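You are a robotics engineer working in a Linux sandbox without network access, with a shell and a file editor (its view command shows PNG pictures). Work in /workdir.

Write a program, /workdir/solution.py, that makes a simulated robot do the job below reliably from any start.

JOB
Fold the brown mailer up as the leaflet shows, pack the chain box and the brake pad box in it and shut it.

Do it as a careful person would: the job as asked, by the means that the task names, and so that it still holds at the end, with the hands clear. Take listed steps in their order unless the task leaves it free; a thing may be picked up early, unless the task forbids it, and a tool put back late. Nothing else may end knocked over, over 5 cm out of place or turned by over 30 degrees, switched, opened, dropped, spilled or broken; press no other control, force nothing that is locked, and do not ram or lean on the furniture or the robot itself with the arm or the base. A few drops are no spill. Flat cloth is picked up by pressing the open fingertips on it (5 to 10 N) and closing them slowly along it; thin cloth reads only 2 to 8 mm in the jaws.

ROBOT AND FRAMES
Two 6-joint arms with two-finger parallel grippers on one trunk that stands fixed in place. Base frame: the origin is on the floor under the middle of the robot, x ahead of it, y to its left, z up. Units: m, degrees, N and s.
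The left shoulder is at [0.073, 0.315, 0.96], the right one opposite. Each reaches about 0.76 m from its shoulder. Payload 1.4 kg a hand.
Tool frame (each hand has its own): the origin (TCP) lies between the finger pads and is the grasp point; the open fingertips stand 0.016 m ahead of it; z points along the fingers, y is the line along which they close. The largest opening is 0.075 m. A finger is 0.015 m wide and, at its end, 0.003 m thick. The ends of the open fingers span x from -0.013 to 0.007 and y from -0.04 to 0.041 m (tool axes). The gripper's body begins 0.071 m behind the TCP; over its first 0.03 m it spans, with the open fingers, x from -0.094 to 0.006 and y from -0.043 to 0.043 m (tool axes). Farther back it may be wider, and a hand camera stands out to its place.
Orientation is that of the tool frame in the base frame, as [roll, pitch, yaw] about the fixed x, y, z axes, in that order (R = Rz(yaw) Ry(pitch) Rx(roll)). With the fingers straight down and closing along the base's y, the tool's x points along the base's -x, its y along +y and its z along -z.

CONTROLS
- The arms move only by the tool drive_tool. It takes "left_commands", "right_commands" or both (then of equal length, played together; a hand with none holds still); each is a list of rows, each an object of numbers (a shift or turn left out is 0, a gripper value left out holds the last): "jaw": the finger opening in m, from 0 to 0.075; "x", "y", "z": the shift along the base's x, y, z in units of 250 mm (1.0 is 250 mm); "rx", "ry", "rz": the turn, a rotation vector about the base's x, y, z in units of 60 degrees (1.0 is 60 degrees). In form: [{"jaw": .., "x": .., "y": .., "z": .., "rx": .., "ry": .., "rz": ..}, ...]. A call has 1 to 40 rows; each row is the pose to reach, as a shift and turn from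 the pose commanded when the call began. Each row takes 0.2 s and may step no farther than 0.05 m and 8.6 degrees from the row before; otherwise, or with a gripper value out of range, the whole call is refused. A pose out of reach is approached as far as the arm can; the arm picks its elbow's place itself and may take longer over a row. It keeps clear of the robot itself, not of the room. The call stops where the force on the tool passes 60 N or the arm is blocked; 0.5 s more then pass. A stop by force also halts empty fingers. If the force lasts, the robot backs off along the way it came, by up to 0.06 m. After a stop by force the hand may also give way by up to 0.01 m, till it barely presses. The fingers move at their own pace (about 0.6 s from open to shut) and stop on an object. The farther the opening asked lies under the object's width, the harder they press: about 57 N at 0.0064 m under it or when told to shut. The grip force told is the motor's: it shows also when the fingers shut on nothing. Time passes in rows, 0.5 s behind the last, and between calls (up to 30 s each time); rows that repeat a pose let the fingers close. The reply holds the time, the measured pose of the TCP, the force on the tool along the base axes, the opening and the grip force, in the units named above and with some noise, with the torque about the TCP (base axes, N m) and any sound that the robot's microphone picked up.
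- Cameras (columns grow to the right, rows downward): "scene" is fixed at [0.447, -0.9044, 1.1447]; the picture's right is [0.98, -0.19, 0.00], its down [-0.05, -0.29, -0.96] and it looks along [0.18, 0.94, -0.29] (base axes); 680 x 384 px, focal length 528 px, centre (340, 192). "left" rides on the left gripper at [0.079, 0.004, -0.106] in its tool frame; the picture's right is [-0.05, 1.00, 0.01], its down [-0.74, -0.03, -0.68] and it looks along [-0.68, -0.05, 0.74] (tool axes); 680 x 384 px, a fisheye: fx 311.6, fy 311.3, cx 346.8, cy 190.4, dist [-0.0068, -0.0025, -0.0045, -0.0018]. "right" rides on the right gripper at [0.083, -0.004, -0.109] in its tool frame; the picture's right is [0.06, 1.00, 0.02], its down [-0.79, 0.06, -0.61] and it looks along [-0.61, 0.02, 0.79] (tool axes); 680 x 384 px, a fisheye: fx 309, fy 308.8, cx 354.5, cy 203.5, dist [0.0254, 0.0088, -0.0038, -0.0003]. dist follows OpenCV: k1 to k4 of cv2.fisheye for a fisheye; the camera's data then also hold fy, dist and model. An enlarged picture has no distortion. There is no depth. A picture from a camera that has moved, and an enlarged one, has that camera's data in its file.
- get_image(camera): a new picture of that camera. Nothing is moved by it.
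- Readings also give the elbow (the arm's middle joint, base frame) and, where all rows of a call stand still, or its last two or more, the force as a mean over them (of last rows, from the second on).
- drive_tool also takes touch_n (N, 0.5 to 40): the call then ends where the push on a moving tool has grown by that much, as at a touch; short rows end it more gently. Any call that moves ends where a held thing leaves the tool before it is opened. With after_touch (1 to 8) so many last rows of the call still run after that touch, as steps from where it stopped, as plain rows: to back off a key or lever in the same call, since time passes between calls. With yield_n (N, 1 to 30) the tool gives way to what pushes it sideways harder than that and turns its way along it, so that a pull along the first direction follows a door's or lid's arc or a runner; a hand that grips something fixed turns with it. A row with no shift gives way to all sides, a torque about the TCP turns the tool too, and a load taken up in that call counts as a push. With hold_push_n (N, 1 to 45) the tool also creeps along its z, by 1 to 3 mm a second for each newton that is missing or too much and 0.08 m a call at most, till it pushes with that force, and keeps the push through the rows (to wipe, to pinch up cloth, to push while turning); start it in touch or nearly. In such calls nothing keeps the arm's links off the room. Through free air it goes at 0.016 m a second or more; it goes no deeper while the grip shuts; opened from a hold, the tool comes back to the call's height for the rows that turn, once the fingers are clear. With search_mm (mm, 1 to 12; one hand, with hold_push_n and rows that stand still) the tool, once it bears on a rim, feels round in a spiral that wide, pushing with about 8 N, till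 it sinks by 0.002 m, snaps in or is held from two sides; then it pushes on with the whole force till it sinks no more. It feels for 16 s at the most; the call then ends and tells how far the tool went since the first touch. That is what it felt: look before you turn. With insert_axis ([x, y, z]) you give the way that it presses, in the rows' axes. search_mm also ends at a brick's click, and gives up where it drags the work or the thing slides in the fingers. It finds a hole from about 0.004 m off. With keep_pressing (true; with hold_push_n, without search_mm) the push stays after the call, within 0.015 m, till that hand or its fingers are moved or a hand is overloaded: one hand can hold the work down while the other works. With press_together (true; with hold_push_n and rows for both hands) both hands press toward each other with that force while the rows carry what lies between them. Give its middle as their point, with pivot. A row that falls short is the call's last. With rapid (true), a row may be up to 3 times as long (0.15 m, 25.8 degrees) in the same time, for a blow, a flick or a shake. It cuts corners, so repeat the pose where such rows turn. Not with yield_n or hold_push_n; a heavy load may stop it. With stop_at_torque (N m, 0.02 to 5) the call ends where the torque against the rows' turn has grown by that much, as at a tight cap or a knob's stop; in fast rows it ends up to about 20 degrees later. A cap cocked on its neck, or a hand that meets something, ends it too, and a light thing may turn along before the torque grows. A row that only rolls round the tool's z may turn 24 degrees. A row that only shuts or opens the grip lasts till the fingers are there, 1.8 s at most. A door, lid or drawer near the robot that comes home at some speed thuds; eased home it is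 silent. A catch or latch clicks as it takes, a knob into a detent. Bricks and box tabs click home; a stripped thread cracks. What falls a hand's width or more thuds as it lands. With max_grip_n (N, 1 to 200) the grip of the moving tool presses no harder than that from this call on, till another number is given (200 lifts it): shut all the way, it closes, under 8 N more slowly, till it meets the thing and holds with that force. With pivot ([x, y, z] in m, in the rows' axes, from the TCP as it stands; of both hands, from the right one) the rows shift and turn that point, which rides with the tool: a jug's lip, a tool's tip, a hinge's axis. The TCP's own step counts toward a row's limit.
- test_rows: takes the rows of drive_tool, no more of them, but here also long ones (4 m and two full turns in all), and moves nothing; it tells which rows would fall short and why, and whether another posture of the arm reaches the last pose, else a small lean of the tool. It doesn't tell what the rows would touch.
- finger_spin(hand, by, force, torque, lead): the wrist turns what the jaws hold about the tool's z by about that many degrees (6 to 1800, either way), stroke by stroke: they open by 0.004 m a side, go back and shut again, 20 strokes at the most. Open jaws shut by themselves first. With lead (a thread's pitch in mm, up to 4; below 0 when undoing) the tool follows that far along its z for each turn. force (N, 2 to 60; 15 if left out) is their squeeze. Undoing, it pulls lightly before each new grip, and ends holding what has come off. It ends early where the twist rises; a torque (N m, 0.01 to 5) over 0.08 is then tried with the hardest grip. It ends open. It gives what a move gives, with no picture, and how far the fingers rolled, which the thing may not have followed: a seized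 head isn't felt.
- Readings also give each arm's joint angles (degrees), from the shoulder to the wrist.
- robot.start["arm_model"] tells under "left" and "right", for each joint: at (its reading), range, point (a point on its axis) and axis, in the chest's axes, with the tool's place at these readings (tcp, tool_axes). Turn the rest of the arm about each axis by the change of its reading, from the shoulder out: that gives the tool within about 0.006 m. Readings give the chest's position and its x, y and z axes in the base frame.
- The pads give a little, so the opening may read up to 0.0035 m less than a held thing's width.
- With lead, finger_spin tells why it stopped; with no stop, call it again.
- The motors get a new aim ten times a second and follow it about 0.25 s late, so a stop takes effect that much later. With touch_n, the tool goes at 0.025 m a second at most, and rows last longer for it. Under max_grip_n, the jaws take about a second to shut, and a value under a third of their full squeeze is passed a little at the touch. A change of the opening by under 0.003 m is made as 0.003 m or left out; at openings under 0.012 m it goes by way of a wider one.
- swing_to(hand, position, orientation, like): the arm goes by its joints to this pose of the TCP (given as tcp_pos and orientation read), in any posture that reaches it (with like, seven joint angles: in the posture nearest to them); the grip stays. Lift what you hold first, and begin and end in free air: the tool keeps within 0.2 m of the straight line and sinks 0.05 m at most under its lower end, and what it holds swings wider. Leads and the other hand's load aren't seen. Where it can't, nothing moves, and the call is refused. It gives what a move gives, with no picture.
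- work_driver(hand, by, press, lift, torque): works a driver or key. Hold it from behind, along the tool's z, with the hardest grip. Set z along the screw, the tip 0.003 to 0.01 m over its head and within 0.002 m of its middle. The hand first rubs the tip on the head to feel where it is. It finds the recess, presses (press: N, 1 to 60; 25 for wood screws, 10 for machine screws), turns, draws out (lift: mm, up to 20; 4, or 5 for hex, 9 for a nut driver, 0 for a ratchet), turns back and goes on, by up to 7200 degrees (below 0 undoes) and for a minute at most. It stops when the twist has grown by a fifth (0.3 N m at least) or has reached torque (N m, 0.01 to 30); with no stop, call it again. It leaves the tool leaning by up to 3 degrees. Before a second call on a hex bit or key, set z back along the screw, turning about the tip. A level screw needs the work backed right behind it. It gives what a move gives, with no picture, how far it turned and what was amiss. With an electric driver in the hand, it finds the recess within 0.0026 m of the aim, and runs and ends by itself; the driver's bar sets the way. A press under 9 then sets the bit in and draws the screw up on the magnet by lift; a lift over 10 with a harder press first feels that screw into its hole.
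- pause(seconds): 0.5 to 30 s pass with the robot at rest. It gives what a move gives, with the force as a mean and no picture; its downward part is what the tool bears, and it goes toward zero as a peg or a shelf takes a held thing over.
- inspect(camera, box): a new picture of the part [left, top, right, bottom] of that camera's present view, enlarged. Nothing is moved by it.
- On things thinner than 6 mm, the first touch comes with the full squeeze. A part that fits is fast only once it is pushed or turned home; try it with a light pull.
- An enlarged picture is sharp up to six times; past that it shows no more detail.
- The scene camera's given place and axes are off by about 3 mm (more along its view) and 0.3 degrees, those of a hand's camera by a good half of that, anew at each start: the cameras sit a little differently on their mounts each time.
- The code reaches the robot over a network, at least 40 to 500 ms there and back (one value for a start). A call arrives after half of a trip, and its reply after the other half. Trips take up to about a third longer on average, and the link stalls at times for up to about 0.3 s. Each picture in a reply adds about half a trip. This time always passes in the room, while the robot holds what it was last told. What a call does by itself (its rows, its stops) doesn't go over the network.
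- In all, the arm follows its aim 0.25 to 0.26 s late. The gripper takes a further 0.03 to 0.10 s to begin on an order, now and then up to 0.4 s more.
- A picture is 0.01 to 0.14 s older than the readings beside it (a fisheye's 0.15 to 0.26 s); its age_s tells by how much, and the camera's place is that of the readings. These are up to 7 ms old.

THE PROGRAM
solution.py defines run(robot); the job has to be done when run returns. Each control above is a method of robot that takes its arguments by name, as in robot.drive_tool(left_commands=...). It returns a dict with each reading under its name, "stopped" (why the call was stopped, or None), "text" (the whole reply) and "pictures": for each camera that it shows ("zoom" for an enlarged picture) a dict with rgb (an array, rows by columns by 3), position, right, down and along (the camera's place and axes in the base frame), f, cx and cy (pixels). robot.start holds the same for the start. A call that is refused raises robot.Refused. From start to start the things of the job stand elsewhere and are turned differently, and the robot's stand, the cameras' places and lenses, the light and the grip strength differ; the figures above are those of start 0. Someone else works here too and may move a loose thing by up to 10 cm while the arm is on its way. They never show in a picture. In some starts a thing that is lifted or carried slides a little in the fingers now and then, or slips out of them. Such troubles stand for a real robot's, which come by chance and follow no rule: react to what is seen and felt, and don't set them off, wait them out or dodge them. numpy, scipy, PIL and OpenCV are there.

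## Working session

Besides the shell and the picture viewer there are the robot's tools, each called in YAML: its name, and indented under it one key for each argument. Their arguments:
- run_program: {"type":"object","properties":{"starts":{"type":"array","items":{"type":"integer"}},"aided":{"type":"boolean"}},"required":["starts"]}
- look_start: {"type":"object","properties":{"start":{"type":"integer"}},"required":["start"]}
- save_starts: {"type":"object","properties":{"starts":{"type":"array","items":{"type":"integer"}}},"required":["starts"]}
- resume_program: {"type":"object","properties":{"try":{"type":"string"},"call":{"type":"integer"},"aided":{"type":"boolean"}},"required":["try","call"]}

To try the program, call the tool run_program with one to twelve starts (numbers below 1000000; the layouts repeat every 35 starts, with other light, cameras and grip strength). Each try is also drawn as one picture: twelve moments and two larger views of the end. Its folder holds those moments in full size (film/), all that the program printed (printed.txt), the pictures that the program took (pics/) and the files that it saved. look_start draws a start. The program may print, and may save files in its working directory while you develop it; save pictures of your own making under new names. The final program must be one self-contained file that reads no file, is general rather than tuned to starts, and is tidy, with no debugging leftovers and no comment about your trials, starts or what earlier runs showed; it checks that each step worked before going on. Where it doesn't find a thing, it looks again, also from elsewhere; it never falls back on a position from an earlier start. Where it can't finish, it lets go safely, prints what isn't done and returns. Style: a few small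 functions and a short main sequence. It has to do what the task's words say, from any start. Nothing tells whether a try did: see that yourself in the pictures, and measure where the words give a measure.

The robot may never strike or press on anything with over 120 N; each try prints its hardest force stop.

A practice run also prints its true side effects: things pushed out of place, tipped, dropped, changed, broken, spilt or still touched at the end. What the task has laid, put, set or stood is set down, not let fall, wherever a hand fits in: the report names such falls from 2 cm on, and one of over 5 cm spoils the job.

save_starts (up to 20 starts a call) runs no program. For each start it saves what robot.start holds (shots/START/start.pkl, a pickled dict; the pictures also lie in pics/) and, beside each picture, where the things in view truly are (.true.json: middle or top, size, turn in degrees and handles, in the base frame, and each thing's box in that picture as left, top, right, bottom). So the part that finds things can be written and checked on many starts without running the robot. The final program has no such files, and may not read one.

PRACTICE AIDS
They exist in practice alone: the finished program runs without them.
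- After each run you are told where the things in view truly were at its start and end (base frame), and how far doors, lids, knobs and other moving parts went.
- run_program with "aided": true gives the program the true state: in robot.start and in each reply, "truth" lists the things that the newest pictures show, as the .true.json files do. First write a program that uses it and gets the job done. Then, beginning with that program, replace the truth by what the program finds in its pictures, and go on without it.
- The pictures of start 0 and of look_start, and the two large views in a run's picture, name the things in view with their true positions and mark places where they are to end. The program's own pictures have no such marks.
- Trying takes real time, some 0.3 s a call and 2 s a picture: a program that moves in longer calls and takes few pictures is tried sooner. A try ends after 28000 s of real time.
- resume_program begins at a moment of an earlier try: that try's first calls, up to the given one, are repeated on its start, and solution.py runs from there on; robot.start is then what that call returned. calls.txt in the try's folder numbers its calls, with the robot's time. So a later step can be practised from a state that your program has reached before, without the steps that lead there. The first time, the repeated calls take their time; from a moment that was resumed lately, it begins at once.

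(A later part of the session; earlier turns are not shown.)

```bash
cd /workdir; ls; ls src dev; wc -l src/*; cat solution.py | head -40
```

```text
ck
dev
old
pics
runs
shots
solution.py
src
start0
dev:
__pycache__
boxb.py
build.py
cal1.pkl
cal13.pkl
cal24.pkl
cal27.pkl
calfit.py
chk.py
dry.py
ed.py
exp_cal.py
fit.py
frontb.py
harness.py
kin0.py
lab.py
lg
lidb.py
lidc.py
off.py
ov
packb.py
pickb.py
replay.py
scan.py
scan2.py
seq_walls.py
sheet.py
st
stub.py
t.py
tk
tr
vis0.py

src:
a_geometry.py
b_mailer.py
c_arm.py
d_motion.py
e_vision.py
f_survey.py
g_around.py
h_boxes.py
i_walls.py
j_sides.py
k_lid.py
l_main.py
   86 src/a_geometry.py
  100 src/b_mailer.py
  139 src/c_arm.py
  137 src/d_motion.py
  260 src/e_vision.py
   68 src/f_survey.py
  116 src/g_around.py
  162 src/h_boxes.py
   96 src/i_walls.py
  154 src/j_sides.py
   95 src/k_lid.py
   61 src/l_main.py
 1474 total
import sys;sys.path.insert(0,'/workdir/dev')
from harness import *
def run(robot):
    rig,mailer=begin(robot);H.cheat=False;side=LEFT
    def at(angle, radius):
        return finger(mailer, side, (156.3, 0, -0.5) + radius * rot(Y, -angle) @ X, np.interp(angle,(36,46,66),(10,18,44)), 14, 40)
    rig.trace({side: [at(13, 67), at(26, 68)]}, 2);print(ang('low','lwt','liw'))
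    for angle,f in zip(range(36, 67, 10),(8.5,7,6,6)):
        rig.arms[side].push = -f * mailer.frame[:3, :3] @ (rot(Y, 28 - angle) @ X * (side, 1, 1))
        rig.trace({side: [at(angle, 70)]}, 3);print(ang('low','lwt','liw'))
    rig.ease(side, [at(45, 70), at(20, 95)]);print(ang('low','lwt','liw'))
```

```bash
cd /workdir; cat src/a_geometry.py src/b_mailer.py src/c_arm.py
```

```text
"""Fold the mailer as the leaflet shows, pack the chain box and the brake pad box, and shut it.

Lengths are in mm and angles in degrees. The world frame lies under the base frame, z = 0 on the mat.
The mailer's frame lies under the middle of its floor, x to its right side and y toward its lid.
A hand's pose is that of the point between its fingertips.
"""
import re
from contextlib import suppress
from functools import cached_property

import cv2
import numpy as np
from numpy.linalg import inv, norm
from scipy.spatial.transform import Rotation

X, Y, Z = np.eye(3)
LEFT, RIGHT = -1, 1


class Trouble(Exception):
    """A step did not work."""


# ---------------------------------------------------------------- geometry

def rot(axis, angle=1.0):
    return cv2.Rodrigues(np.radians(angle) * np.asarray(axis, float))[0]


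def pose(turn=np.eye(3), place=(0, 0, 0)):
    result = np.eye(4)
    result[:3, :3], result[:3, 3] = turn, place
    return result


def shift(x=0, y=0, z=0):
    return pose(place=(x, y, z))


def from_axes(axes, metres):
    return pose(Rotation.from_matrix(np.transpose(axes)).as_matrix(), 1000 * np.array(metres))


def about(point, axis, angle=1.0):
    turn = rot(axis, angle)
    return pose(turn, point - turn @ point)


def lying(x, y, yaw):
    return pose(rot(Z, yaw), (x, y, 0))


def twist(six):
    return pose(rot(six[3:]), six[:3])


def untwist(frame):
    return np.r_[frame[:3, 3], Rotation.from_matrix(frame[:3, :3]).as_rotvec(degrees=True)]


def carry(frame, points):
    return np.asarray(points, float) @ frame[:3, :3].T + frame[:3, 3]


def heading(angle):
    return rot(Z, angle)[:, 0]


def bearing(vector):
    return np.degrees(np.arctan2(vector[1], vector[0]))


def wrap(angle, period=360):
    return (angle + period / 2) % period - period / 2


def hand_at(point, camera, lean=0, toward=0):
    """Fingers down with the camera on the given bearing, then leaning toward another bearing."""
    return pose(rot(heading(toward + 90), lean) @ rot(Z, camera) @ np.diag([1.0, -1, -1]), point)


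def jacobian(function, values, step=0.01):
    here = function(values)
    return here, np.array([function(values + d) - here for d in step * np.eye(len(values))]).T / step


# ---------------------------------------------------------------- the mailer's cut

CARD = 3.0
FLOOR, FRONT, BACK, LID, FLAP = 'floor', 'front wall', 'back wall', 'lid', 'tuck flap'
FRONT_EAR, BACK_EAR, OUTER, RIM, INNER, WING = (
    {LEFT: 'left ' + name, RIGHT: 'right ' + name}
    for name in ('front ear', 'back ear', 'outer wall', 'wall top', 'inner wall', 'wing'))


def cut_panels():
    """Each panel of the flat blank: its parent, a point on its crease, the way out from that, its outline."""
    def mirrored(half, flip):
        return np.vstack([half, np.multiply(half[::-1], flip)])

    ear = np.array([(90, 56.8), (135.4, 56.8), (139.4, 60.5), (139.4, 98.5), (114.8, 112.7), (90, 114.4)])
    wing = np.array([(82.3, 119.2), (91.2, 120.4), (99.9, 124.1), (108.8, 130.1), (117.8, 138.8),
                     (126.7, 149.7), (135.4, 162.9), (135.4, 194.7), (82.3, 214.1)])
    flap = [(77.3, 221.2), (77.3, 255.6), (75.5, 263.8), (71.1, 270.8), (64.1, 275.2), (55.9, 277)]
    panels = {FLOOR: (None, -54, -Y, mirrored([(93.3, -54), (93.3, 54)], (-1, 1))),
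              FRONT: (FLOOR, 54, -Y, mirrored([(90, -117), (90, -54)], (-1, 1))),
              BACK: (FLOOR, 54, Y, mirrored([(90, 54), (90, 117)], (-1, 1))),
              LID: (BACK, 117, Y, mirrored([(82.3, 117), (82.3, 221.2)], (-1, 1))),
              FLAP: (LID, 221.2, Y, mirrored(flap, (-1, 1)))}
    for s in (LEFT, RIGHT):
        panels[FRONT_EAR[s]] = FRONT, 90, s * X, ear * (s, -1)
        panels[BACK_EAR[s]] = BACK, 90, s * X, ear * (s, 1)
        panels[WING[s]] = LID, 82.3, s * X, wing * (s, 1)
        panels[OUTER[s]] = FLOOR, 93.3, s * X, mirrored([(s * 93.3, 55.3), (s * 156.3, 55.3)], (1, -1))
        panels[RIM[s]] = OUTER[s], 156.3, s * X, mirrored([(s * 156.3, 51.3), (s * 163.2, 51.3)], (1, -1))
        panels[INNER[s]] = RIM[s], 163.2, s * X, mirrored([(s * 163.2, 51.3), (s * 223.4, 47.8)], (1, -1))
    return {name: (parent, reach * out + CARD / 2 * Z, out, outline)
            for name, (parent, reach, out, outline) in panels.items()}


PANELS = cut_panels()


def sides_of(outline):
    """The start, the run and the outward normal of each side of a convex outline."""
    run = np.roll(outline, -1, 0) - outline
    normal = run[:, ::-1] * (1, -1) / norm(run, axis=1)[:, None]
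    return outline, run, normal * np.sign(((outline - outline.mean(0)) * normal).sum(1))[:, None]


def outside(outline, points):
    """How far points lie outside a convex outline."""
    start, _, normal = sides_of(outline)
    return (points[..., :2] @ normal.T - (start * normal).sum(1)).max(-1)


def cut_edges(name):
    """Points along a panel's plain cut edges, with their outward normals."""
    rows = np.array([(*(start + run * part), 0, *normal, 0)
                     for start, run, normal in zip(*sides_of(PANELS[name][3]))
                     for part in np.arange(2, norm(run) - 1, 4) / norm(run)])
    points, normals = rows[:, :3], rows[:, 3:]
    x, y = abs(points[:, :2]).T
    plain = ~((x > 223) & (y > 16) & (y < 41)) & ~((x < 13) & (points[:, 1] < -116))
    for panel in PANELS.values():
        plain &= outside(panel[3], points + 0.5 * normals) > 0
    return points[plain], normals[plain]


EDGES = {name: cut_edges(name) for name in PANELS}


class Mailer:
    """Where the mailer is thought to lie (x, y, yaw), the mat under it and how far each crease is folded."""

    def __init__(self, place, mat=None, angles=None):
        self.place, self.mat = np.array(place, float), mat
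        self.angles, self.hoped, self.taken = dict(angles or dict.fromkeys(PANELS, 0.0)), {}, set()

    @property
    def frame(self):
        return lying(*self.place)

    def locked(self, name):
        return self.angles[name] == 90

    def folds(self, changes={}):
        """For each panel, the motion from the flat blank to its folded place, in the mailer's frame."""
        angles, folds = {**self.angles, **changes}, {None: np.eye(4)}
        for name, (parent, crease, out, _) in PANELS.items():
            folds[name] = folds[parent] @ about(crease, (out[1], -out[0], 0), angles[name])
        return folds

    def seams(self):
        folds = self.folds()
        return np.vstack([carry(folds[name], points) for name, points in SEAMS.items()])

    def spot(self, name, flat_point, changes={}):
        return carry(self.folds(changes)[name], flat_point)

    def hand(self, side, point, camera, lean=0, toward=0):
        """A hand's pose in the world from one given for the mailer's right side."""
        camera, toward = 90 + side * (camera - 90), 90 + side * (toward - 90)
        return self.frame @ hand_at(np.multiply(point, (side, 1, 1)), camera, lean, toward)


# ---------------------------------------------------------------- the arms

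JOINTS = [0, 1, 3, 4, 5, 6]
TIPS = shift(1.5, 0, 16)
LINK_WEIGHTS = np.array([14.4, 9.6, 4.6, 3.9, 6.9])
PUSH_STEP = 2.5
GIVE = np.array([0.27, 0.22, 0.3, 5, 5, 6])  # of each joint, per N m
# An arm's errors: joint offsets, sag of four joints per N m, camera tilt, place over the mat, shoulder tilt.
USUAL_ERRORS = np.r_[np.zeros(6), 0.04, 0.13, 0.45, 0.9, 0, 0, 0, 0, 0, -740, 0, -0.7]
ERROR_SPREAD = np.r_[0.4, 0.6, 0.6, 3, 2, 2, 0.04, 0.06, 0.15, 0.2, [0.15] * 3, 15, 3, 20, 0.3, 0.4]


class Arm:
    """One arm's kinematics, with the errors between its readings and its true pose."""

    def __init__(self, start, side):
        self.side, self.name = side, 'left' if side == LEFT else 'right'
        model = {key: np.array(value) for key, value in start['arm_model'][self.name].items()}
        chest = from_axes(start['chest axes'], start['chest position'])
        self.zero, self.range = model['at'][JOINTS], model['range'][JOINTS]
        self.points = carry(chest, 1000 * model['point'][JOINTS])
        axes = model['axis'][JOINTS] @ chest[:3, :3].T
        self.axes = axes / norm(axes, axis=1)[:, None]
        self.tips = chest @ from_axes(model['tool_axes'], model['tcp']) @ TIPS
        self.errors, self.mat_tint, self.pickup = USUAL_ERRORS, None, None
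        self.read(start)
        self.aim, self.order, self.jaw = self.joints, self.reading, self.opening
        self.push = self.load = np.zeros(3)
        lens = start['pictures'][self.name]
        self.mount = inv(self.reading) @ from_axes([lens['right'], lens['down'], lens['along']], lens['position'])

    def read(self, reply):
        self.joints = np.array(reply[self.name + '_joint angles'])[JOINTS]
        turn = Rotation.from_euler('xyz', reply[self.name + '_orientation'], degrees=True).as_matrix()
        self.reading = from_axes(turn.T, reply[self.name + '_tcp_pos']) @ TIPS
        self.opening = 1000 * reply[self.name + '_grip_width']
        self.force = np.array(reply[self.name + '_wrist_force'])

    def chain(self, joints):
        """The hand's pose and each joint's point and axis, in the base frame of a faultless arm."""
        frame, points, axes = np.eye(4), np.zeros((6, 3)), np.zeros((6, 3))
        for j, angle in enumerate(joints - self.zero):
            points[j], axes[j] = carry(frame, self.points[j]), frame[:3, :3] @ self.axes[j]
            frame = frame @ about(self.points[j], self.axes[j], angle)
        return frame @ self.tips, points, axes

    def slack(self, joints, errors):
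        """How far the joints truly stand from their readings."""
        hand, points, axes = self.chain(joints)
        centres = np.vstack([(points[1:4] + points[2:5]) / 2, points[5] - 40 * hand[:3, 2],
                             carry(hand, (-42, 0, -106))])
        levers = np.array([LINK_WEIGHTS[j:] @ (centres[j:] - points[j + 1]) for j in range(4)]) / 1000
        torques = axes[1:5, 1] * levers[:, 0] - axes[1:5, 0] * levers[:, 1]
        return errors[:6] + np.r_[0, errors[6:10] * torques, 0]

    def stand(self, errors):
        return shift(*errors[13:16]) @ about(self.points[1], (*errors[16:], 0))

    def true_pose(self, joints, errors=None):
        errors = self.errors if errors is None else errors
        return self.stand(errors) @ self.chain(joints + self.slack(joints, errors))[0]

    def correction(self, joints, errors=None):
        """What takes a pose that is read at these joints to the true one."""
        return self.true_pose(joints, errors) @ inv(self.chain(joints)[0])

    @property
    def goal(self):
        return self.true_pose(self.aim)

    @property
    def hand(self):
        return self.correction(self.joints) @ self.reading

    @property
    def has_box(self):
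        return self.opening > self.jaw + 35

    @property
    def lag(self):
        """How far the fingertips trail their goal; the arm bends under its push by more than the readings tell."""
        return (self.goal - self.hand)[:3, 3] + 0.8 * self.load

    def step_to(self, aim):
        """Take the next aim, with the soft joints wound up for the push that the fingertips are to give."""
        hand, points, axes = self.chain(aim)
        self.load = self.load + (self.push - self.load) / max(1, norm(self.push - self.load) / PUSH_STEP)
        torques = np.cross(axes, hand[:3, 3] - points) @ self.load / 1000
        step = untwist(inv(self.order) @ self.chain(aim + GIVE * torques)[0])
        self.aim, self.order = aim, self.order @ twist(step / max(1, norm(step[:3]) / 46, norm(step[3:]) / 8.5))

    def rows(self, aims):
        """The rows of one call that lead through these aims."""
        begin, rows = self.order @ inv(TIPS), []
        for aim in aims:
            self.step_to(aim)
            tcp = self.order @ inv(TIPS)
            values = *(tcp - begin)[:3, 3] / 250, *untwist(tcp @ inv(begin))[3:] / 60, min(self.jaw, 75) / 1000
            rows.append(dict(zip(('x', 'y', 'z', 'rx', 'ry', 'rz', 'jaw'), map(float, values))))
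        return rows

    def handiest(self, poses):
        """The first of these poses that leaves the arm room in its joints, else the one that leaves most."""
        def room(target):
            joints, margin = self.solve(target)
            return min(margin - 10, joints[2] - 70, 0)

        return max(poses, key=room)

    def solve(self, target, seed=None):
        """The joint readings that bring the hand to a pose, and their margin to the joints' limits."""
        target = inv(self.stand(self.errors)) @ target
        if seed is None:
            swing = bearing(carry(target, (-45, 0, -190)) - self.points[0])
            seed = (self.side * swing, 40, 70, 50, 90, self.side * wrap(swing - bearing(-target[:3, 0])))
        joints = np.array(seed, float)
        for _ in range(40):
            hand, points, axes = self.chain(joints)
            turn = cv2.Rodrigues(target[:3, :3] @ hand[:3, :3].T)[0].ravel()
            miss = np.r_[target[:3, 3] - hand[:3, 3], 200 * turn]
            if norm(miss) < 0.05:
                break
            slope = np.hstack([np.cross(axes, hand[:3, 3] - points), 200 * axes])
            step = np.degrees(np.linalg.solve(slope @ slope.T + 10 * np.eye(6), slope @ miss))
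            joints += step * min(1, 25 / abs(step).max())
        joints = wrap(joints - self.slack(joints - self.errors[:6], self.errors))
        margin = min((joints - self.range[:, 0]).min(), (self.range[:, 1] - joints).min())
        return joints, margin if norm(miss) < 1 else -90 - norm(miss)

    def within_limits(self, joints):
        """Where the wrist is at its stop, the hand's lean gives way and the fingertips keep their place."""
        place = self.chain(joints)[0][:3, 3]
        joints = joints.clip(*(self.range + (2, -2)).T)
        for _ in range(3):
            hand, points, axes = self.chain(joints)
            joints[:3] += np.degrees(np.linalg.solve(np.cross(axes, hand[:3, 3] - points)[:3].T, place - hand[:3, 3]))
        return joints
```

```bash
cd /workdir; cat src/d_motion.py src/l_main.py; cat dev/stub.py dev/harness.py dev/build.py
```

```text
class Rig:
    """Moves the hands, in true poses of the world frame, and takes pictures."""

    def __init__(self, robot):
        self.robot = robot
        self.arms = {side: Arm(robot.start, side) for side in (LEFT, RIGHT)}
        self.unsure, self.came_in, self.clicks = set(self.arms), {}, 0

    def call(self, control, **arguments):
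        reply = getattr(self.robot, control)(**arguments)
        for arm in self.arms.values():
            arm.read(reply)
        self.clicks += sum(line.count('click') for line in re.findall(r'heard.*', reply['text']))
        return reply

    def wait(self, seconds):
        self.call('pause', seconds=seconds)

    def play(self, tracks, **options):
        """Run rows of joint angles, for one arm or both."""
        count = min(40, max(map(len, tracks.values())))
        arms, before = [self.arms[side] for side in tracks], {side: arm.reading for side, arm in self.arms.items()}
        rows = {arm.name + '_commands': arm.rows([*track, *[track[-1]] * count][:count]) for arm, track in zip(arms, tracks.values())}
        carrying = any(arm.has_box for arm in self.arms.values())
        reply = self.call('drive_tool', **rows, **options)
        stopped, short = reply['stopped'], re.findall(r'short by ([\d.]+) m and ([\d.]+)', reply['text'])
        if stopped or short:
            self.unsure |= set(self.arms)
        if stopped:  # a stop makes each arm's order the pose that it had under its load
            for side, arm in self.arms.items():
                arm.order = arm.reading if side in tracks else before[side]
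        if stopped and 'left the tool' in stopped and not carrying:
            return self.go_on(tracks, int(re.search(r'\d+|$', stopped)[0] or count) - 1, **options)
        if stopped or any(1000 * float(metres) + float(degrees) > 12 for metres, degrees in short):
            for arm in self.arms.values() if stopped else arms:
                arm.aim, arm.order, arm.push, arm.load = arm.joints, arm.order if stopped else arm.reading, 0 * Z, 0 * Z
            raise Trouble('a move fell short (%s)' % (stopped or 'out of reach'))
        if count < max(map(len, tracks.values())):
            self.play({side: track[min(count, len(track) - 1):] for side, track in tracks.items()}, **options)

    def go_on(self, tracks, row, **options):
        """After a stop, build the pushes up again and run the rest of the rows."""
        rests = {}
        for side, arm in self.arms.items():
            rest = list(tracks.get(side, [])[row:]) or [arm.aim]
            arm.load, rests[side] = 0 * Z, rest[:1] * 14 + rest
        self.play(rests, **options)

    def joints_for(self, side, target, seed=None):
        arm = self.arms[side]
        joints, margin = arm.solve(target, seed)
        if margin < -15:
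            raise Trouble('a place is out of reach for the %s hand' % arm.name)
        return joints if margin > 2 else arm.within_limits(joints)

    def trace(self, paths, pace=10, **options):
        """Take hands along straight lines through poses, by so many mm a row; two hands keep in step."""
        tracks = {side: [self.arms[side].aim] for side in paths}
        last = [self.arms[side].goal for side in paths]
        for poses in zip(*paths.values()):
            steps = [np.r_[(b - a)[:3, 3], untwist(b @ inv(a))[3:]] for a, b in zip(last, poses)]
            count = 1 + int(max(max(norm(step[:3]) / pace, norm(step[3:]) / 7) for step in steps))
            for side, start, step in zip(paths, last, steps):
                for part in np.arange(1, count + 1) / count:
                    target = pose(rot(step[3:], part) @ start[:3, :3], start[:3, 3] + part * step[:3])
                    tracks[side].append(self.joints_for(side, target, tracks[side][-1]))
            last = poses
        self.play({side: track[1:] for side, track in tracks.items()}, **options)

    def labour(self, side, path, most=10):
        """Trace against a load: at each pose the push is set anew by how far the soft wrist trails."""
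        arm = self.arms[side]
        for target in path:
            self.trace({side: [target]}, 6)
            push = arm.push + 0.2 * arm.lag
            arm.push = push / max(1, norm(push) / most)

    def ease(self, side, path, pace=10):
        """Trace while the push dies away."""
        self.arms[side].push = 0 * Z
        self.trace({side: path}, pace)

    def glide(self, targets):
        """Take hands through free air to poses, joint by joint."""
        tracks = {}
        for side, target in targets.items():
            arm, end = self.arms[side], self.joints_for(side, target)
            poses = [arm.chain(joints)[0] for joints in np.linspace(arm.aim, end, 9)]
            steps = [untwist(inv(a) @ b) for a, b in zip(poses, poses[1:])]
            count = 1 + int(8 * max(max(norm(step[:3]) / 40, norm(step[3:]) / 8) for step in steps))
            tracks[side] = np.linspace(arm.aim, end, count + 1)[1:]
        self.play(tracks)
        for side in self.unsure & set(targets):
            self.restate(self.arms[side])

    def rise(self, *sides, height=90):
        """Stop pushing and take the hands straight up."""
        if any(self.arms[side].push.any() for side in sides):
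            self.press(dict.fromkeys(sides, 0 * Z))
        goals = {side: self.arms[side].goal for side in sides}
        self.trace({side: [shift(z=max(0, height - goal[2, 3])) @ goal] for side, goal in goals.items()}, 20)

    def reach(self, targets, jaw, height=120):
        """Go up, over and gently down to poses."""
        self.rise(*targets, height=height)
        for side in targets:
            self.arms[side].jaw = jaw
        self.glide({side: shift(z=height - target[2, 3]) @ target for side, target in targets.items()})
        self.trace({side: [shift(z=6) @ target, shift(z=3) @ target, target] for side, target in targets.items()}, 20)

    def restate(self, arm):
        """Rows are relative: give the pose once outright, so that the robot's order is known."""
        tcp = arm.order @ inv(TIPS)
        angles = Rotation.from_matrix(tcp[:3, :3]).as_euler('xyz', degrees=True)
        self.call('swing_to', hand=arm.name, position=list(tcp[:3, 3] / 1000), orientation=list(angles))
        self.unsure.discard(arm.side)

    def park(self, *sides):
        self.glide({side: hand_at((290, -430 * side, 200), 180 + 30 * side) for side in sides})

    def grip(self, side, jaw, force=200):
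        self.arms[side].jaw = jaw
        self.play({side: [self.arms[side].aim] * 2}, max_grip_n=force)

    def press(self, pushes):
        """Push with these forces from where the hands stand, and through the moves that follow."""
        for side, push in pushes.items():
            self.arms[side].push = push
        count = 1 + int(max(norm(arm.push - arm.load) for arm in self.arms.values()) / PUSH_STEP)
        self.play({side: [self.arms[side].aim] * count for side in pushes})

    def look(self, side):
        arm = self.arms[side]
        self.wait(0.5)
        return View(self.robot.get_image(camera=arm.name)['pictures'][arm.name], arm)


# ---------------------------------------------------------------- the job

STEPS = [
    ('moving the chain box aside', clear_box, CHAIN),
    ('moving the brake pad box aside', clear_box, PADS),
    ('laying the blank square', square_blank),
    ('lifting a wing', lift_wing, RIGHT),
    ('bending the back wall', bend_back, RIGHT),
    ('raising the front wall', raise_front, RIGHT),
    ('raising the back wall', raise_back, LEFT),
    *(('folding the ' + ear[side], fold_ear, side, ear) for side in (LEFT, RIGHT) for ear in (BACK_EAR, FRONT_EAR)),
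    *(('locking the ' + INNER[side], lock_side, side) for side in (RIGHT, LEFT)),
    ('pressing the side walls home', press_home),
    ('packing the chain box', pack_box, CHAIN, CARD),
    ('packing the brake pad box', pack_box, PADS, CARD + BOX_SIZE[CHAIN][2]),
    *(('folding the ' + WING[side], fold_wing, side) for side in (LEFT, RIGHT)),
    ('folding the tuck flap', fold_flap, RIGHT),
    ('shutting the lid', shut_lid, RIGHT),
]


def let_go(rig, mailer):
    """Set a held box back where it lay and take the hands clear, the holding one last."""
    rig.wait(1)
    for side, arm in sorted(rig.arms.items(), key=lambda entry: -entry[1].push[2]):
        with suppress(Trouble, rig.robot.Refused):
            if arm.has_box and arm.pickup is not None:
                rig.reach({side: arm.pickup}, 0, max(25, arm.goal[2, 3]))
                rig.grip(side, 75)
            withdraw(rig, mailer, side)
            rig.rise(side)
            rig.park(side)


def attempt(rig, mailer, what, step, *arguments):
    """Repeat a step until it is seen to have worked."""
    for again in range(5):
        try:
            if mailer.hoped or again and any(mailer.angles.values()):
                observe(rig, mailer, LEFT if 'left' in what else RIGHT)
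            if mailer.angles[BACK] > 70 and mailer.angles[LID] < 15 and (abs(way_home(mailer)) > (25, 35, 12)).any():
                square_tray(rig, mailer)
            if step(rig, mailer, *arguments):
                return
            reason = 'it did not come out right'
        except (Trouble, rig.robot.Refused) as trouble:
            reason = trouble
            let_go(rig, mailer)
    let_go(rig, mailer)
    raise Trouble('%s failed: %s' % (what, reason))


def run(robot):
    rig, steps = Rig(robot), list(STEPS)
    try:
        mailer = survey(rig)[0]
        while steps:
            attempt(rig, mailer, *steps[0])
            del steps[0]
    except (Trouble, robot.Refused) as trouble:
        print('Stopped: %s. Not done: %s.' % (trouble, ', '.join(step[0] for step in steps)))
import sys;sys.path.insert(0,'/workdir/dev')
from harness import *
def run(robot): go(robot,cheat=False,tries=5)
import sys,pickle,time,glob,os,copy
sys.path.insert(0,'/workdir/dev');import build;build.load(globals())
np.set_printoptions(precision=1,suppress=True,linewidth=220)
SHORT=lambda n:''.join(w[0] for w in n.replace('brown mailer ','').split())
class H: old={}
def autotrace(name,r):
    if not getattr(H,'m',None) or not hasattr(H,'G'): return
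    fr=sys._getframe(2);st=[]
    while fr:
        n=fr.f_code.co_name
        if n not in('call','play','g','<lambda>','<module>','_run_code','_run_module_as_main','run'): st.append(n)
        fr=fr.f_back
    old=H.old;ch=[]
    new={SHORT(n):t['now'] for n,t in H.truth.items() if 'now' in t}
    if 'brown mailer' in H.truth:
        p=true_place();new['tilt']=H.truth['brown mailer'].get('tilt',0)
        if abs(p-old.get('M',0)).max()>1.6: old['M']=p;ch.append(f'M{p.round().astype(int)}')
    for k,v in new.items():
        if abs(v-old.get(k,0))>1.5: old[k]=v;ch.append(f'{k}={v:.0f}')
    F=inv(H.m.frame);hs=[]
    if 'left_joint angles' in r:
        for a in H.rig.arms.values():
            a.read(r);P=(F@a.hand)[:3,3]
            if norm(np.r_[P,a.opening]-old.get(a.name,0))>1:
                old[a.name]=np.r_[P,a.opening];hs.append(f"{a.name[0].upper()}{P.round().astype(int)} e{(F@(a.hand-a.goal))[:3,3].round().astype(int)} p{(F[:3,:3]@a.load).round().astype(int)} w{a.opening:.0f}")
    with open('trace.txt','a') as f: f.write(re.sub(r' +',' ',f"#{H.n} {'/'.join(st[::-1][-3:])} {' '.join(hs)} | {' '.join(ch)}\n").replace('[ ','[').replace(' p[0 0 0]',''))
def autock(r):
    if not getattr(H,'m',None) or not hasattr(H,'G') or 'left_joint angles' not in r: return
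    for a in H.rig.arms.values(): a.read(r)
    key=np.r_[H.t,H.rig.arms[LEFT].joints,H.rig.arms[RIGHT].joints]
    d={k:v for k,v in H.rig.__dict__.items() if k!='robot'}
    with open('ck.pkl','ab') as f: pickle.dump((key,d,H.m,{k:getattr(H,k,None) for k in('n','G','scene','z0','extra','old','step')}),f)
def stream(f):
    with open(f,'rb') as g:
        while g.peek(1): yield pickle.load(g)
class Proxy:
    def __init__(s,robot): s._r=robot; s.start=robot.start; s.Refused=robot.Refused; H.n=0; H.last=robot.start; H.truth={}; H.shots=0;s.note(robot.start)
    def note(s,r):
        if 'time_s' in r: H.t=r['time_s']
        H.truth={t['name'].replace('lid wing','wing'):t for t in r.get('truth',[])}
    def __getattr__(s,name):
        f=getattr(s._r,name)
        def g(**kw):
            r=f(**kw); H.n+=1; H.last=r; s.note(r); autotrace(name,r); autock(r)
            if name in('drive_tool','pause','swing_to'):
                extra=[l for l in r['text'].split('\n') if not l.startswith(('left_','right_','chest','time_s','left joints','right joints','stops so far')) and l.strip()]
                if extra: open('trace.txt','a').write(f'#{H.n} x >> '+' | '.join(extra)[:160]+'\n');note(f'  >>#{H.n} '+' | '.join(extra)[:200].replace('leant on something, up to','leant').replace('out of reach, approached as far as the arm can','OOR'))
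            return r
        return g
_look=Rig.look
def look(self,side):
    v=_look(self,side);v.n=H.n
    m=getattr(H,'m',None)
    pickle.dump(dict(pic=v.picture,arm=v.arm,truth=H.truth,old=dict(H.old),G=getattr(H,'G',None),m=m,ask=getattr(H,'ask',None),step=getattr(H,'step',-1),by=sys._getframe(1).f_code.co_name),open(f'v{H.n:04d}.pkl','wb'))
    return v
Rig.look=look
def tpose(t): return lying(*1000*np.array(t['centre'][:2]),t['yaw'])
def flat(T): return np.r_[T[:2,3],bearing(T[:,0])]
def true_place(name='brown mailer'):
    return flat(H.G@tpose(H.truth[name]))
def sync(m=None,angles=True):
    m=m or H.m
    if 'brown mailer' in H.truth: m.place=true_place()
    for n,t in H.truth.items():
        k=n.replace('brown mailer ','')
        if angles and k in m.angles and 'now' in t: m.angles[k]=t['now']
def state():
    out=''
    if 'brown mailer' in H.truth: out=f"M{flat(inv(H.m.frame)@lying(*true_place()))}"+(f" tilt{H.truth['brown mailer']['tilt']}" if H.truth['brown mailer'].get('tilt') else '')
    return out+' '+' '.join(f"{SHORT(n)}={t['now']:.0f}" for n,t in sorted(H.truth.items()) if abs(t.get('now',0))>.5)
def log(msg,*sides):
    F=inv(H.m.frame);o=[]
    for s in sides:
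        a=H.rig.arms[s];o.append(f"{a.name[0]}{(F@a.hand)[:3,3]} e{(F@(a.hand-a.goal))[:3,3]} F{(F[:3,:3]@a.force).round().astype(int)} w{a.opening:.1f}")
    print(f'#{H.n} {msg}',*o,state())
def mark(name): print(f'CK {name} call {H.n} t={H.t}')
def begin(robot):
    p=Proxy(robot)
    if robot.start['time_s']>1:
        rig=Rig.__new__(Rig);rig.robot=p;H.rig=rig
        key=np.r_[H.t,np.array(robot.start['left_joint angles'])[JOINTS],np.array(robot.start['right_joint angles'])[JOINTS]]
        C=[pickle.load(open(f,'rb')) for f in glob.glob('/workdir/ck/*.pkl') if abs(float(os.path.basename(f).split('_')[0])-H.t)<20]
        for f in sorted(glob.glob('/workdir/runs/*/ck.pkl'))[::-1]:
            if any(norm(c[0]-key)<.2 for c in C): break
            C+=[c for c in stream(f) if abs(c[0][0]-H.t)<5]
        k,d,H.m,h=min(C[::-1],key=lambda c:norm(c[0]-key));print('resume mismatch',norm(k-key).round(2))
        rig.__dict__.update(d)
        for a,b in h.items(): setattr(H,a,b)
        N=[int(l.split()[0]) for f in sorted(glob.glob('/workdir/runs/*/calls.txt')) for l in open(f) if l.split()[1:2]==[f'{H.t:.1f}'] and abs(int(l.split()[0])-H.n)<4]
        if N: H.n=N[-1]
        for a in rig.arms.values():
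            if not hasattr(a,'push'): a.push=a.load=np.zeros(3)
        return rig,H.m
    rig=H.rig=Rig(p);H.scene={k:v for k,v in robot.start['pictures']['scene'].items() if k!='rgb'};H.m=None
    m,sights=survey(rig);H.m=m;H.sights=sights;H.G=np.eye(4);H.z0=740
    if 'brown mailer' in H.truth: H.G=m.frame@inv(tpose(H.truth['brown mailer']));H.z0=1000*H.truth['brown mailer']['foot_top_z'][0]
    E=np.array([(m.frame@c@inv(v.arm.mount)-v.placed(v.arm.errors)@inv(v.arm.mount))[:3,3] for v,c,w in sights])
    note('survey',len(sights),m.place,'res',E.std(0).round(2).tolist(),'G',flat(H.G),'cpu',round(time.process_time()))
    return rig,m
def save(im,msg=''):
    im=np.ascontiguousarray(im[...,::-1]).astype('uint8'); cv2.putText(im,f'{H.shots} {msg}',(5,20),0,.6,(0,255,255),2); cv2.imwrite(f's{H.shots:03d}.png',im); H.shots+=1
def shot(msg='',P=(0,20,50),half=150):
    sc=H.scene;d=(carry(inv(H.G)@H.m.frame,P)+H.z0*Z)/1000-sc['position'];z=d@sc['along'];u=sc['cx']+sc['f']*(d@sc['right'])/z;v=sc['cy']+sc['f']*(d@sc['down'])/z;w=sc['f']*half/1000/z
    save(H.rig.robot.inspect(camera='scene',box=[u-w,v-w,u+w,v+w])['pictures']['zoom']['rgb'],msg)
def peek(side,msg=''): save(H.rig.look(side).picture['rgb'],msg)
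import re
def row_to(side,T):
    arm=H.rig.arms[side];q,mg=arm.solve(T,arm.aim);tcp=arm.chain(q)[0]@inv(TIPS);b=arm.order@inv(TIPS)
    return dict(zip(('x','y','z','rx','ry','rz','jaw'),map(float,(*(tcp-b)[:3,3]/250,*untwist(tcp@inv(b))[3:]/60,min(arm.jaw,75)/1000))))
def probe(side,T):
    t=H.rig.robot.test_rows(**{H.rig.arms[side].name+'_commands':[row_to(side,T)]})['text']
    k=re.search(r'short by ([\d.]+) m',t)
    return (1000*float(k.group(1)) if k else 0),t
def zoom(side,P,half=40,msg=''):
    v=_look(H.rig,side);W=carry(H.m.frame,P);u=v.pixels(W);w=310*half/norm(W-v.camera[:3,3])
    save(H.rig.robot.inspect(camera=v.arm.name,box=[u[0]-w*1.7,u[1]-w,u[0]+w*1.7,u[1]+w])['pictures']['zoom']['rgb'],msg)
def ang(*names): return [next((t['now'] for n,t in H.truth.items() if SHORT(n)==k and 'now' in t),np.nan) for k in names]
def tab(msg,s='r'):
    a=ang(s+'ow',s+'wt',s+'iw');p=H.m.spot(INNER[1],(226.3,0,1.5),dict(zip((OUTER[1],RIM[1],INNER[1]),np.nan_to_num(a))))
    print(H.n,msg,a,ang('fw','bw'),f'tab {p[0]:.2f} {p[2]:.2f}')

def note(*a):
    with open('log.txt','a') as f: print(*a,file=f)
def true_angle(n): return H.truth.get('brown mailer '+n,{}).get('now',H.old.get(SHORT(n),0)) if n!=FLOOR else H.old.get('tilt',0)
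_observe=observe
def observe(rig,m,side,*a,**k):
    expected=dict(m.hoped);H.ask=(H.n,expected);n0=H.n;err=''
    try: _observe(rig,m,side,*a,**k)
    except Trouble as e:
        if not H.cheat: note('  observe failed');raise
        err='FAILED';m.angles.update(expected);m.hoped={}
    if 'brown mailer' in H.truth:
        loose=[n for n,v in m.angles.items() if v%90 or n in expected]
        note(f'  #{H.n} see{(m.place-true_place()).round(1)}',*[f'{SHORT(n)}={m.angles[n]:.0f}/{true_angle(n):.0f}' for n in loose],err)
        if H.cheat:
            if not true_angle(FLOOR): m.place=true_place()
            for n in loose: m.angles[n]=true_angle(n)+1e-3
def go(robot,until=99,cheat=False,tries=2,first=None):
    rig,m=begin(robot);H.cheat=cheat;m.__dict__.setdefault('hoped',{});m.__dict__.setdefault('taken',set())
    for i in range(first if first is not None else getattr(H,'step',None) or 0,min(until,len(STEPS))):
        what,step,*args=STEPS[i];H.step=i;autock(H.last);note(f'S{i} @{H.n} {what}');H.tries=0
        def logged(*a):
            H.tries+=1
            if H.tries>max(tries,4*(i<3)): raise StopIteration
            try: ok=step(*a)
            except (Trouble,rig.robot.Refused) as e: note(f'  trouble @{H.n}',str(e)[:150]);shot(f'S{i}');raise
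            if not ok and step is not square_blank: note(f'  not done @{H.n}',m.place,state());shot(f'S{i}')
            return ok
        try: attempt(rig,m,what,logged,*args)
        except (Trouble,StopIteration) as e: print(f'FAILED S{i} {what} @{H.n}',e);return
    H.step=i+1;autock(H.last);print(f'reached S{i+1} @{H.n}')
def layout(robot):
    return min([int(d.split("/")[-2]) for d in glob.glob("/workdir/shots/*/start.pkl")],key=lambda n:norm(np.subtract(pickle.load(open(f'/workdir/shots/{n}/start.pkl','rb'))['pictures']['scene']['position'],robot.start['pictures']['scene']['position'])))
def sabotage(name,old,new):
    """the first call of a function runs with a changed source"""
    good=globals()[name];s=re.search(r'^def '+name+r'\(.*?(?=^\S)',build.source(),re.S|re.M)[0];assert old in s
    g={};exec(s.replace(old,new),globals(),g);used=[]
    def once(*a):
        if used: return good(*a)
        used.append(1);note('  SABOTAGE',name);return g[name](*a)
    globals()[name]=once
    STEPS[:]=[(w,once if f is good else f,*a) for w,f,*a in STEPS]
import glob
def source(): return ''.join(open(f).read() for f in sorted(glob.glob('/workdir/src/*.py')))
def load(g):
    for f in sorted(glob.glob('/workdir/src/*.py')): exec(compile(open(f).read(),f,'exec'),g)
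```

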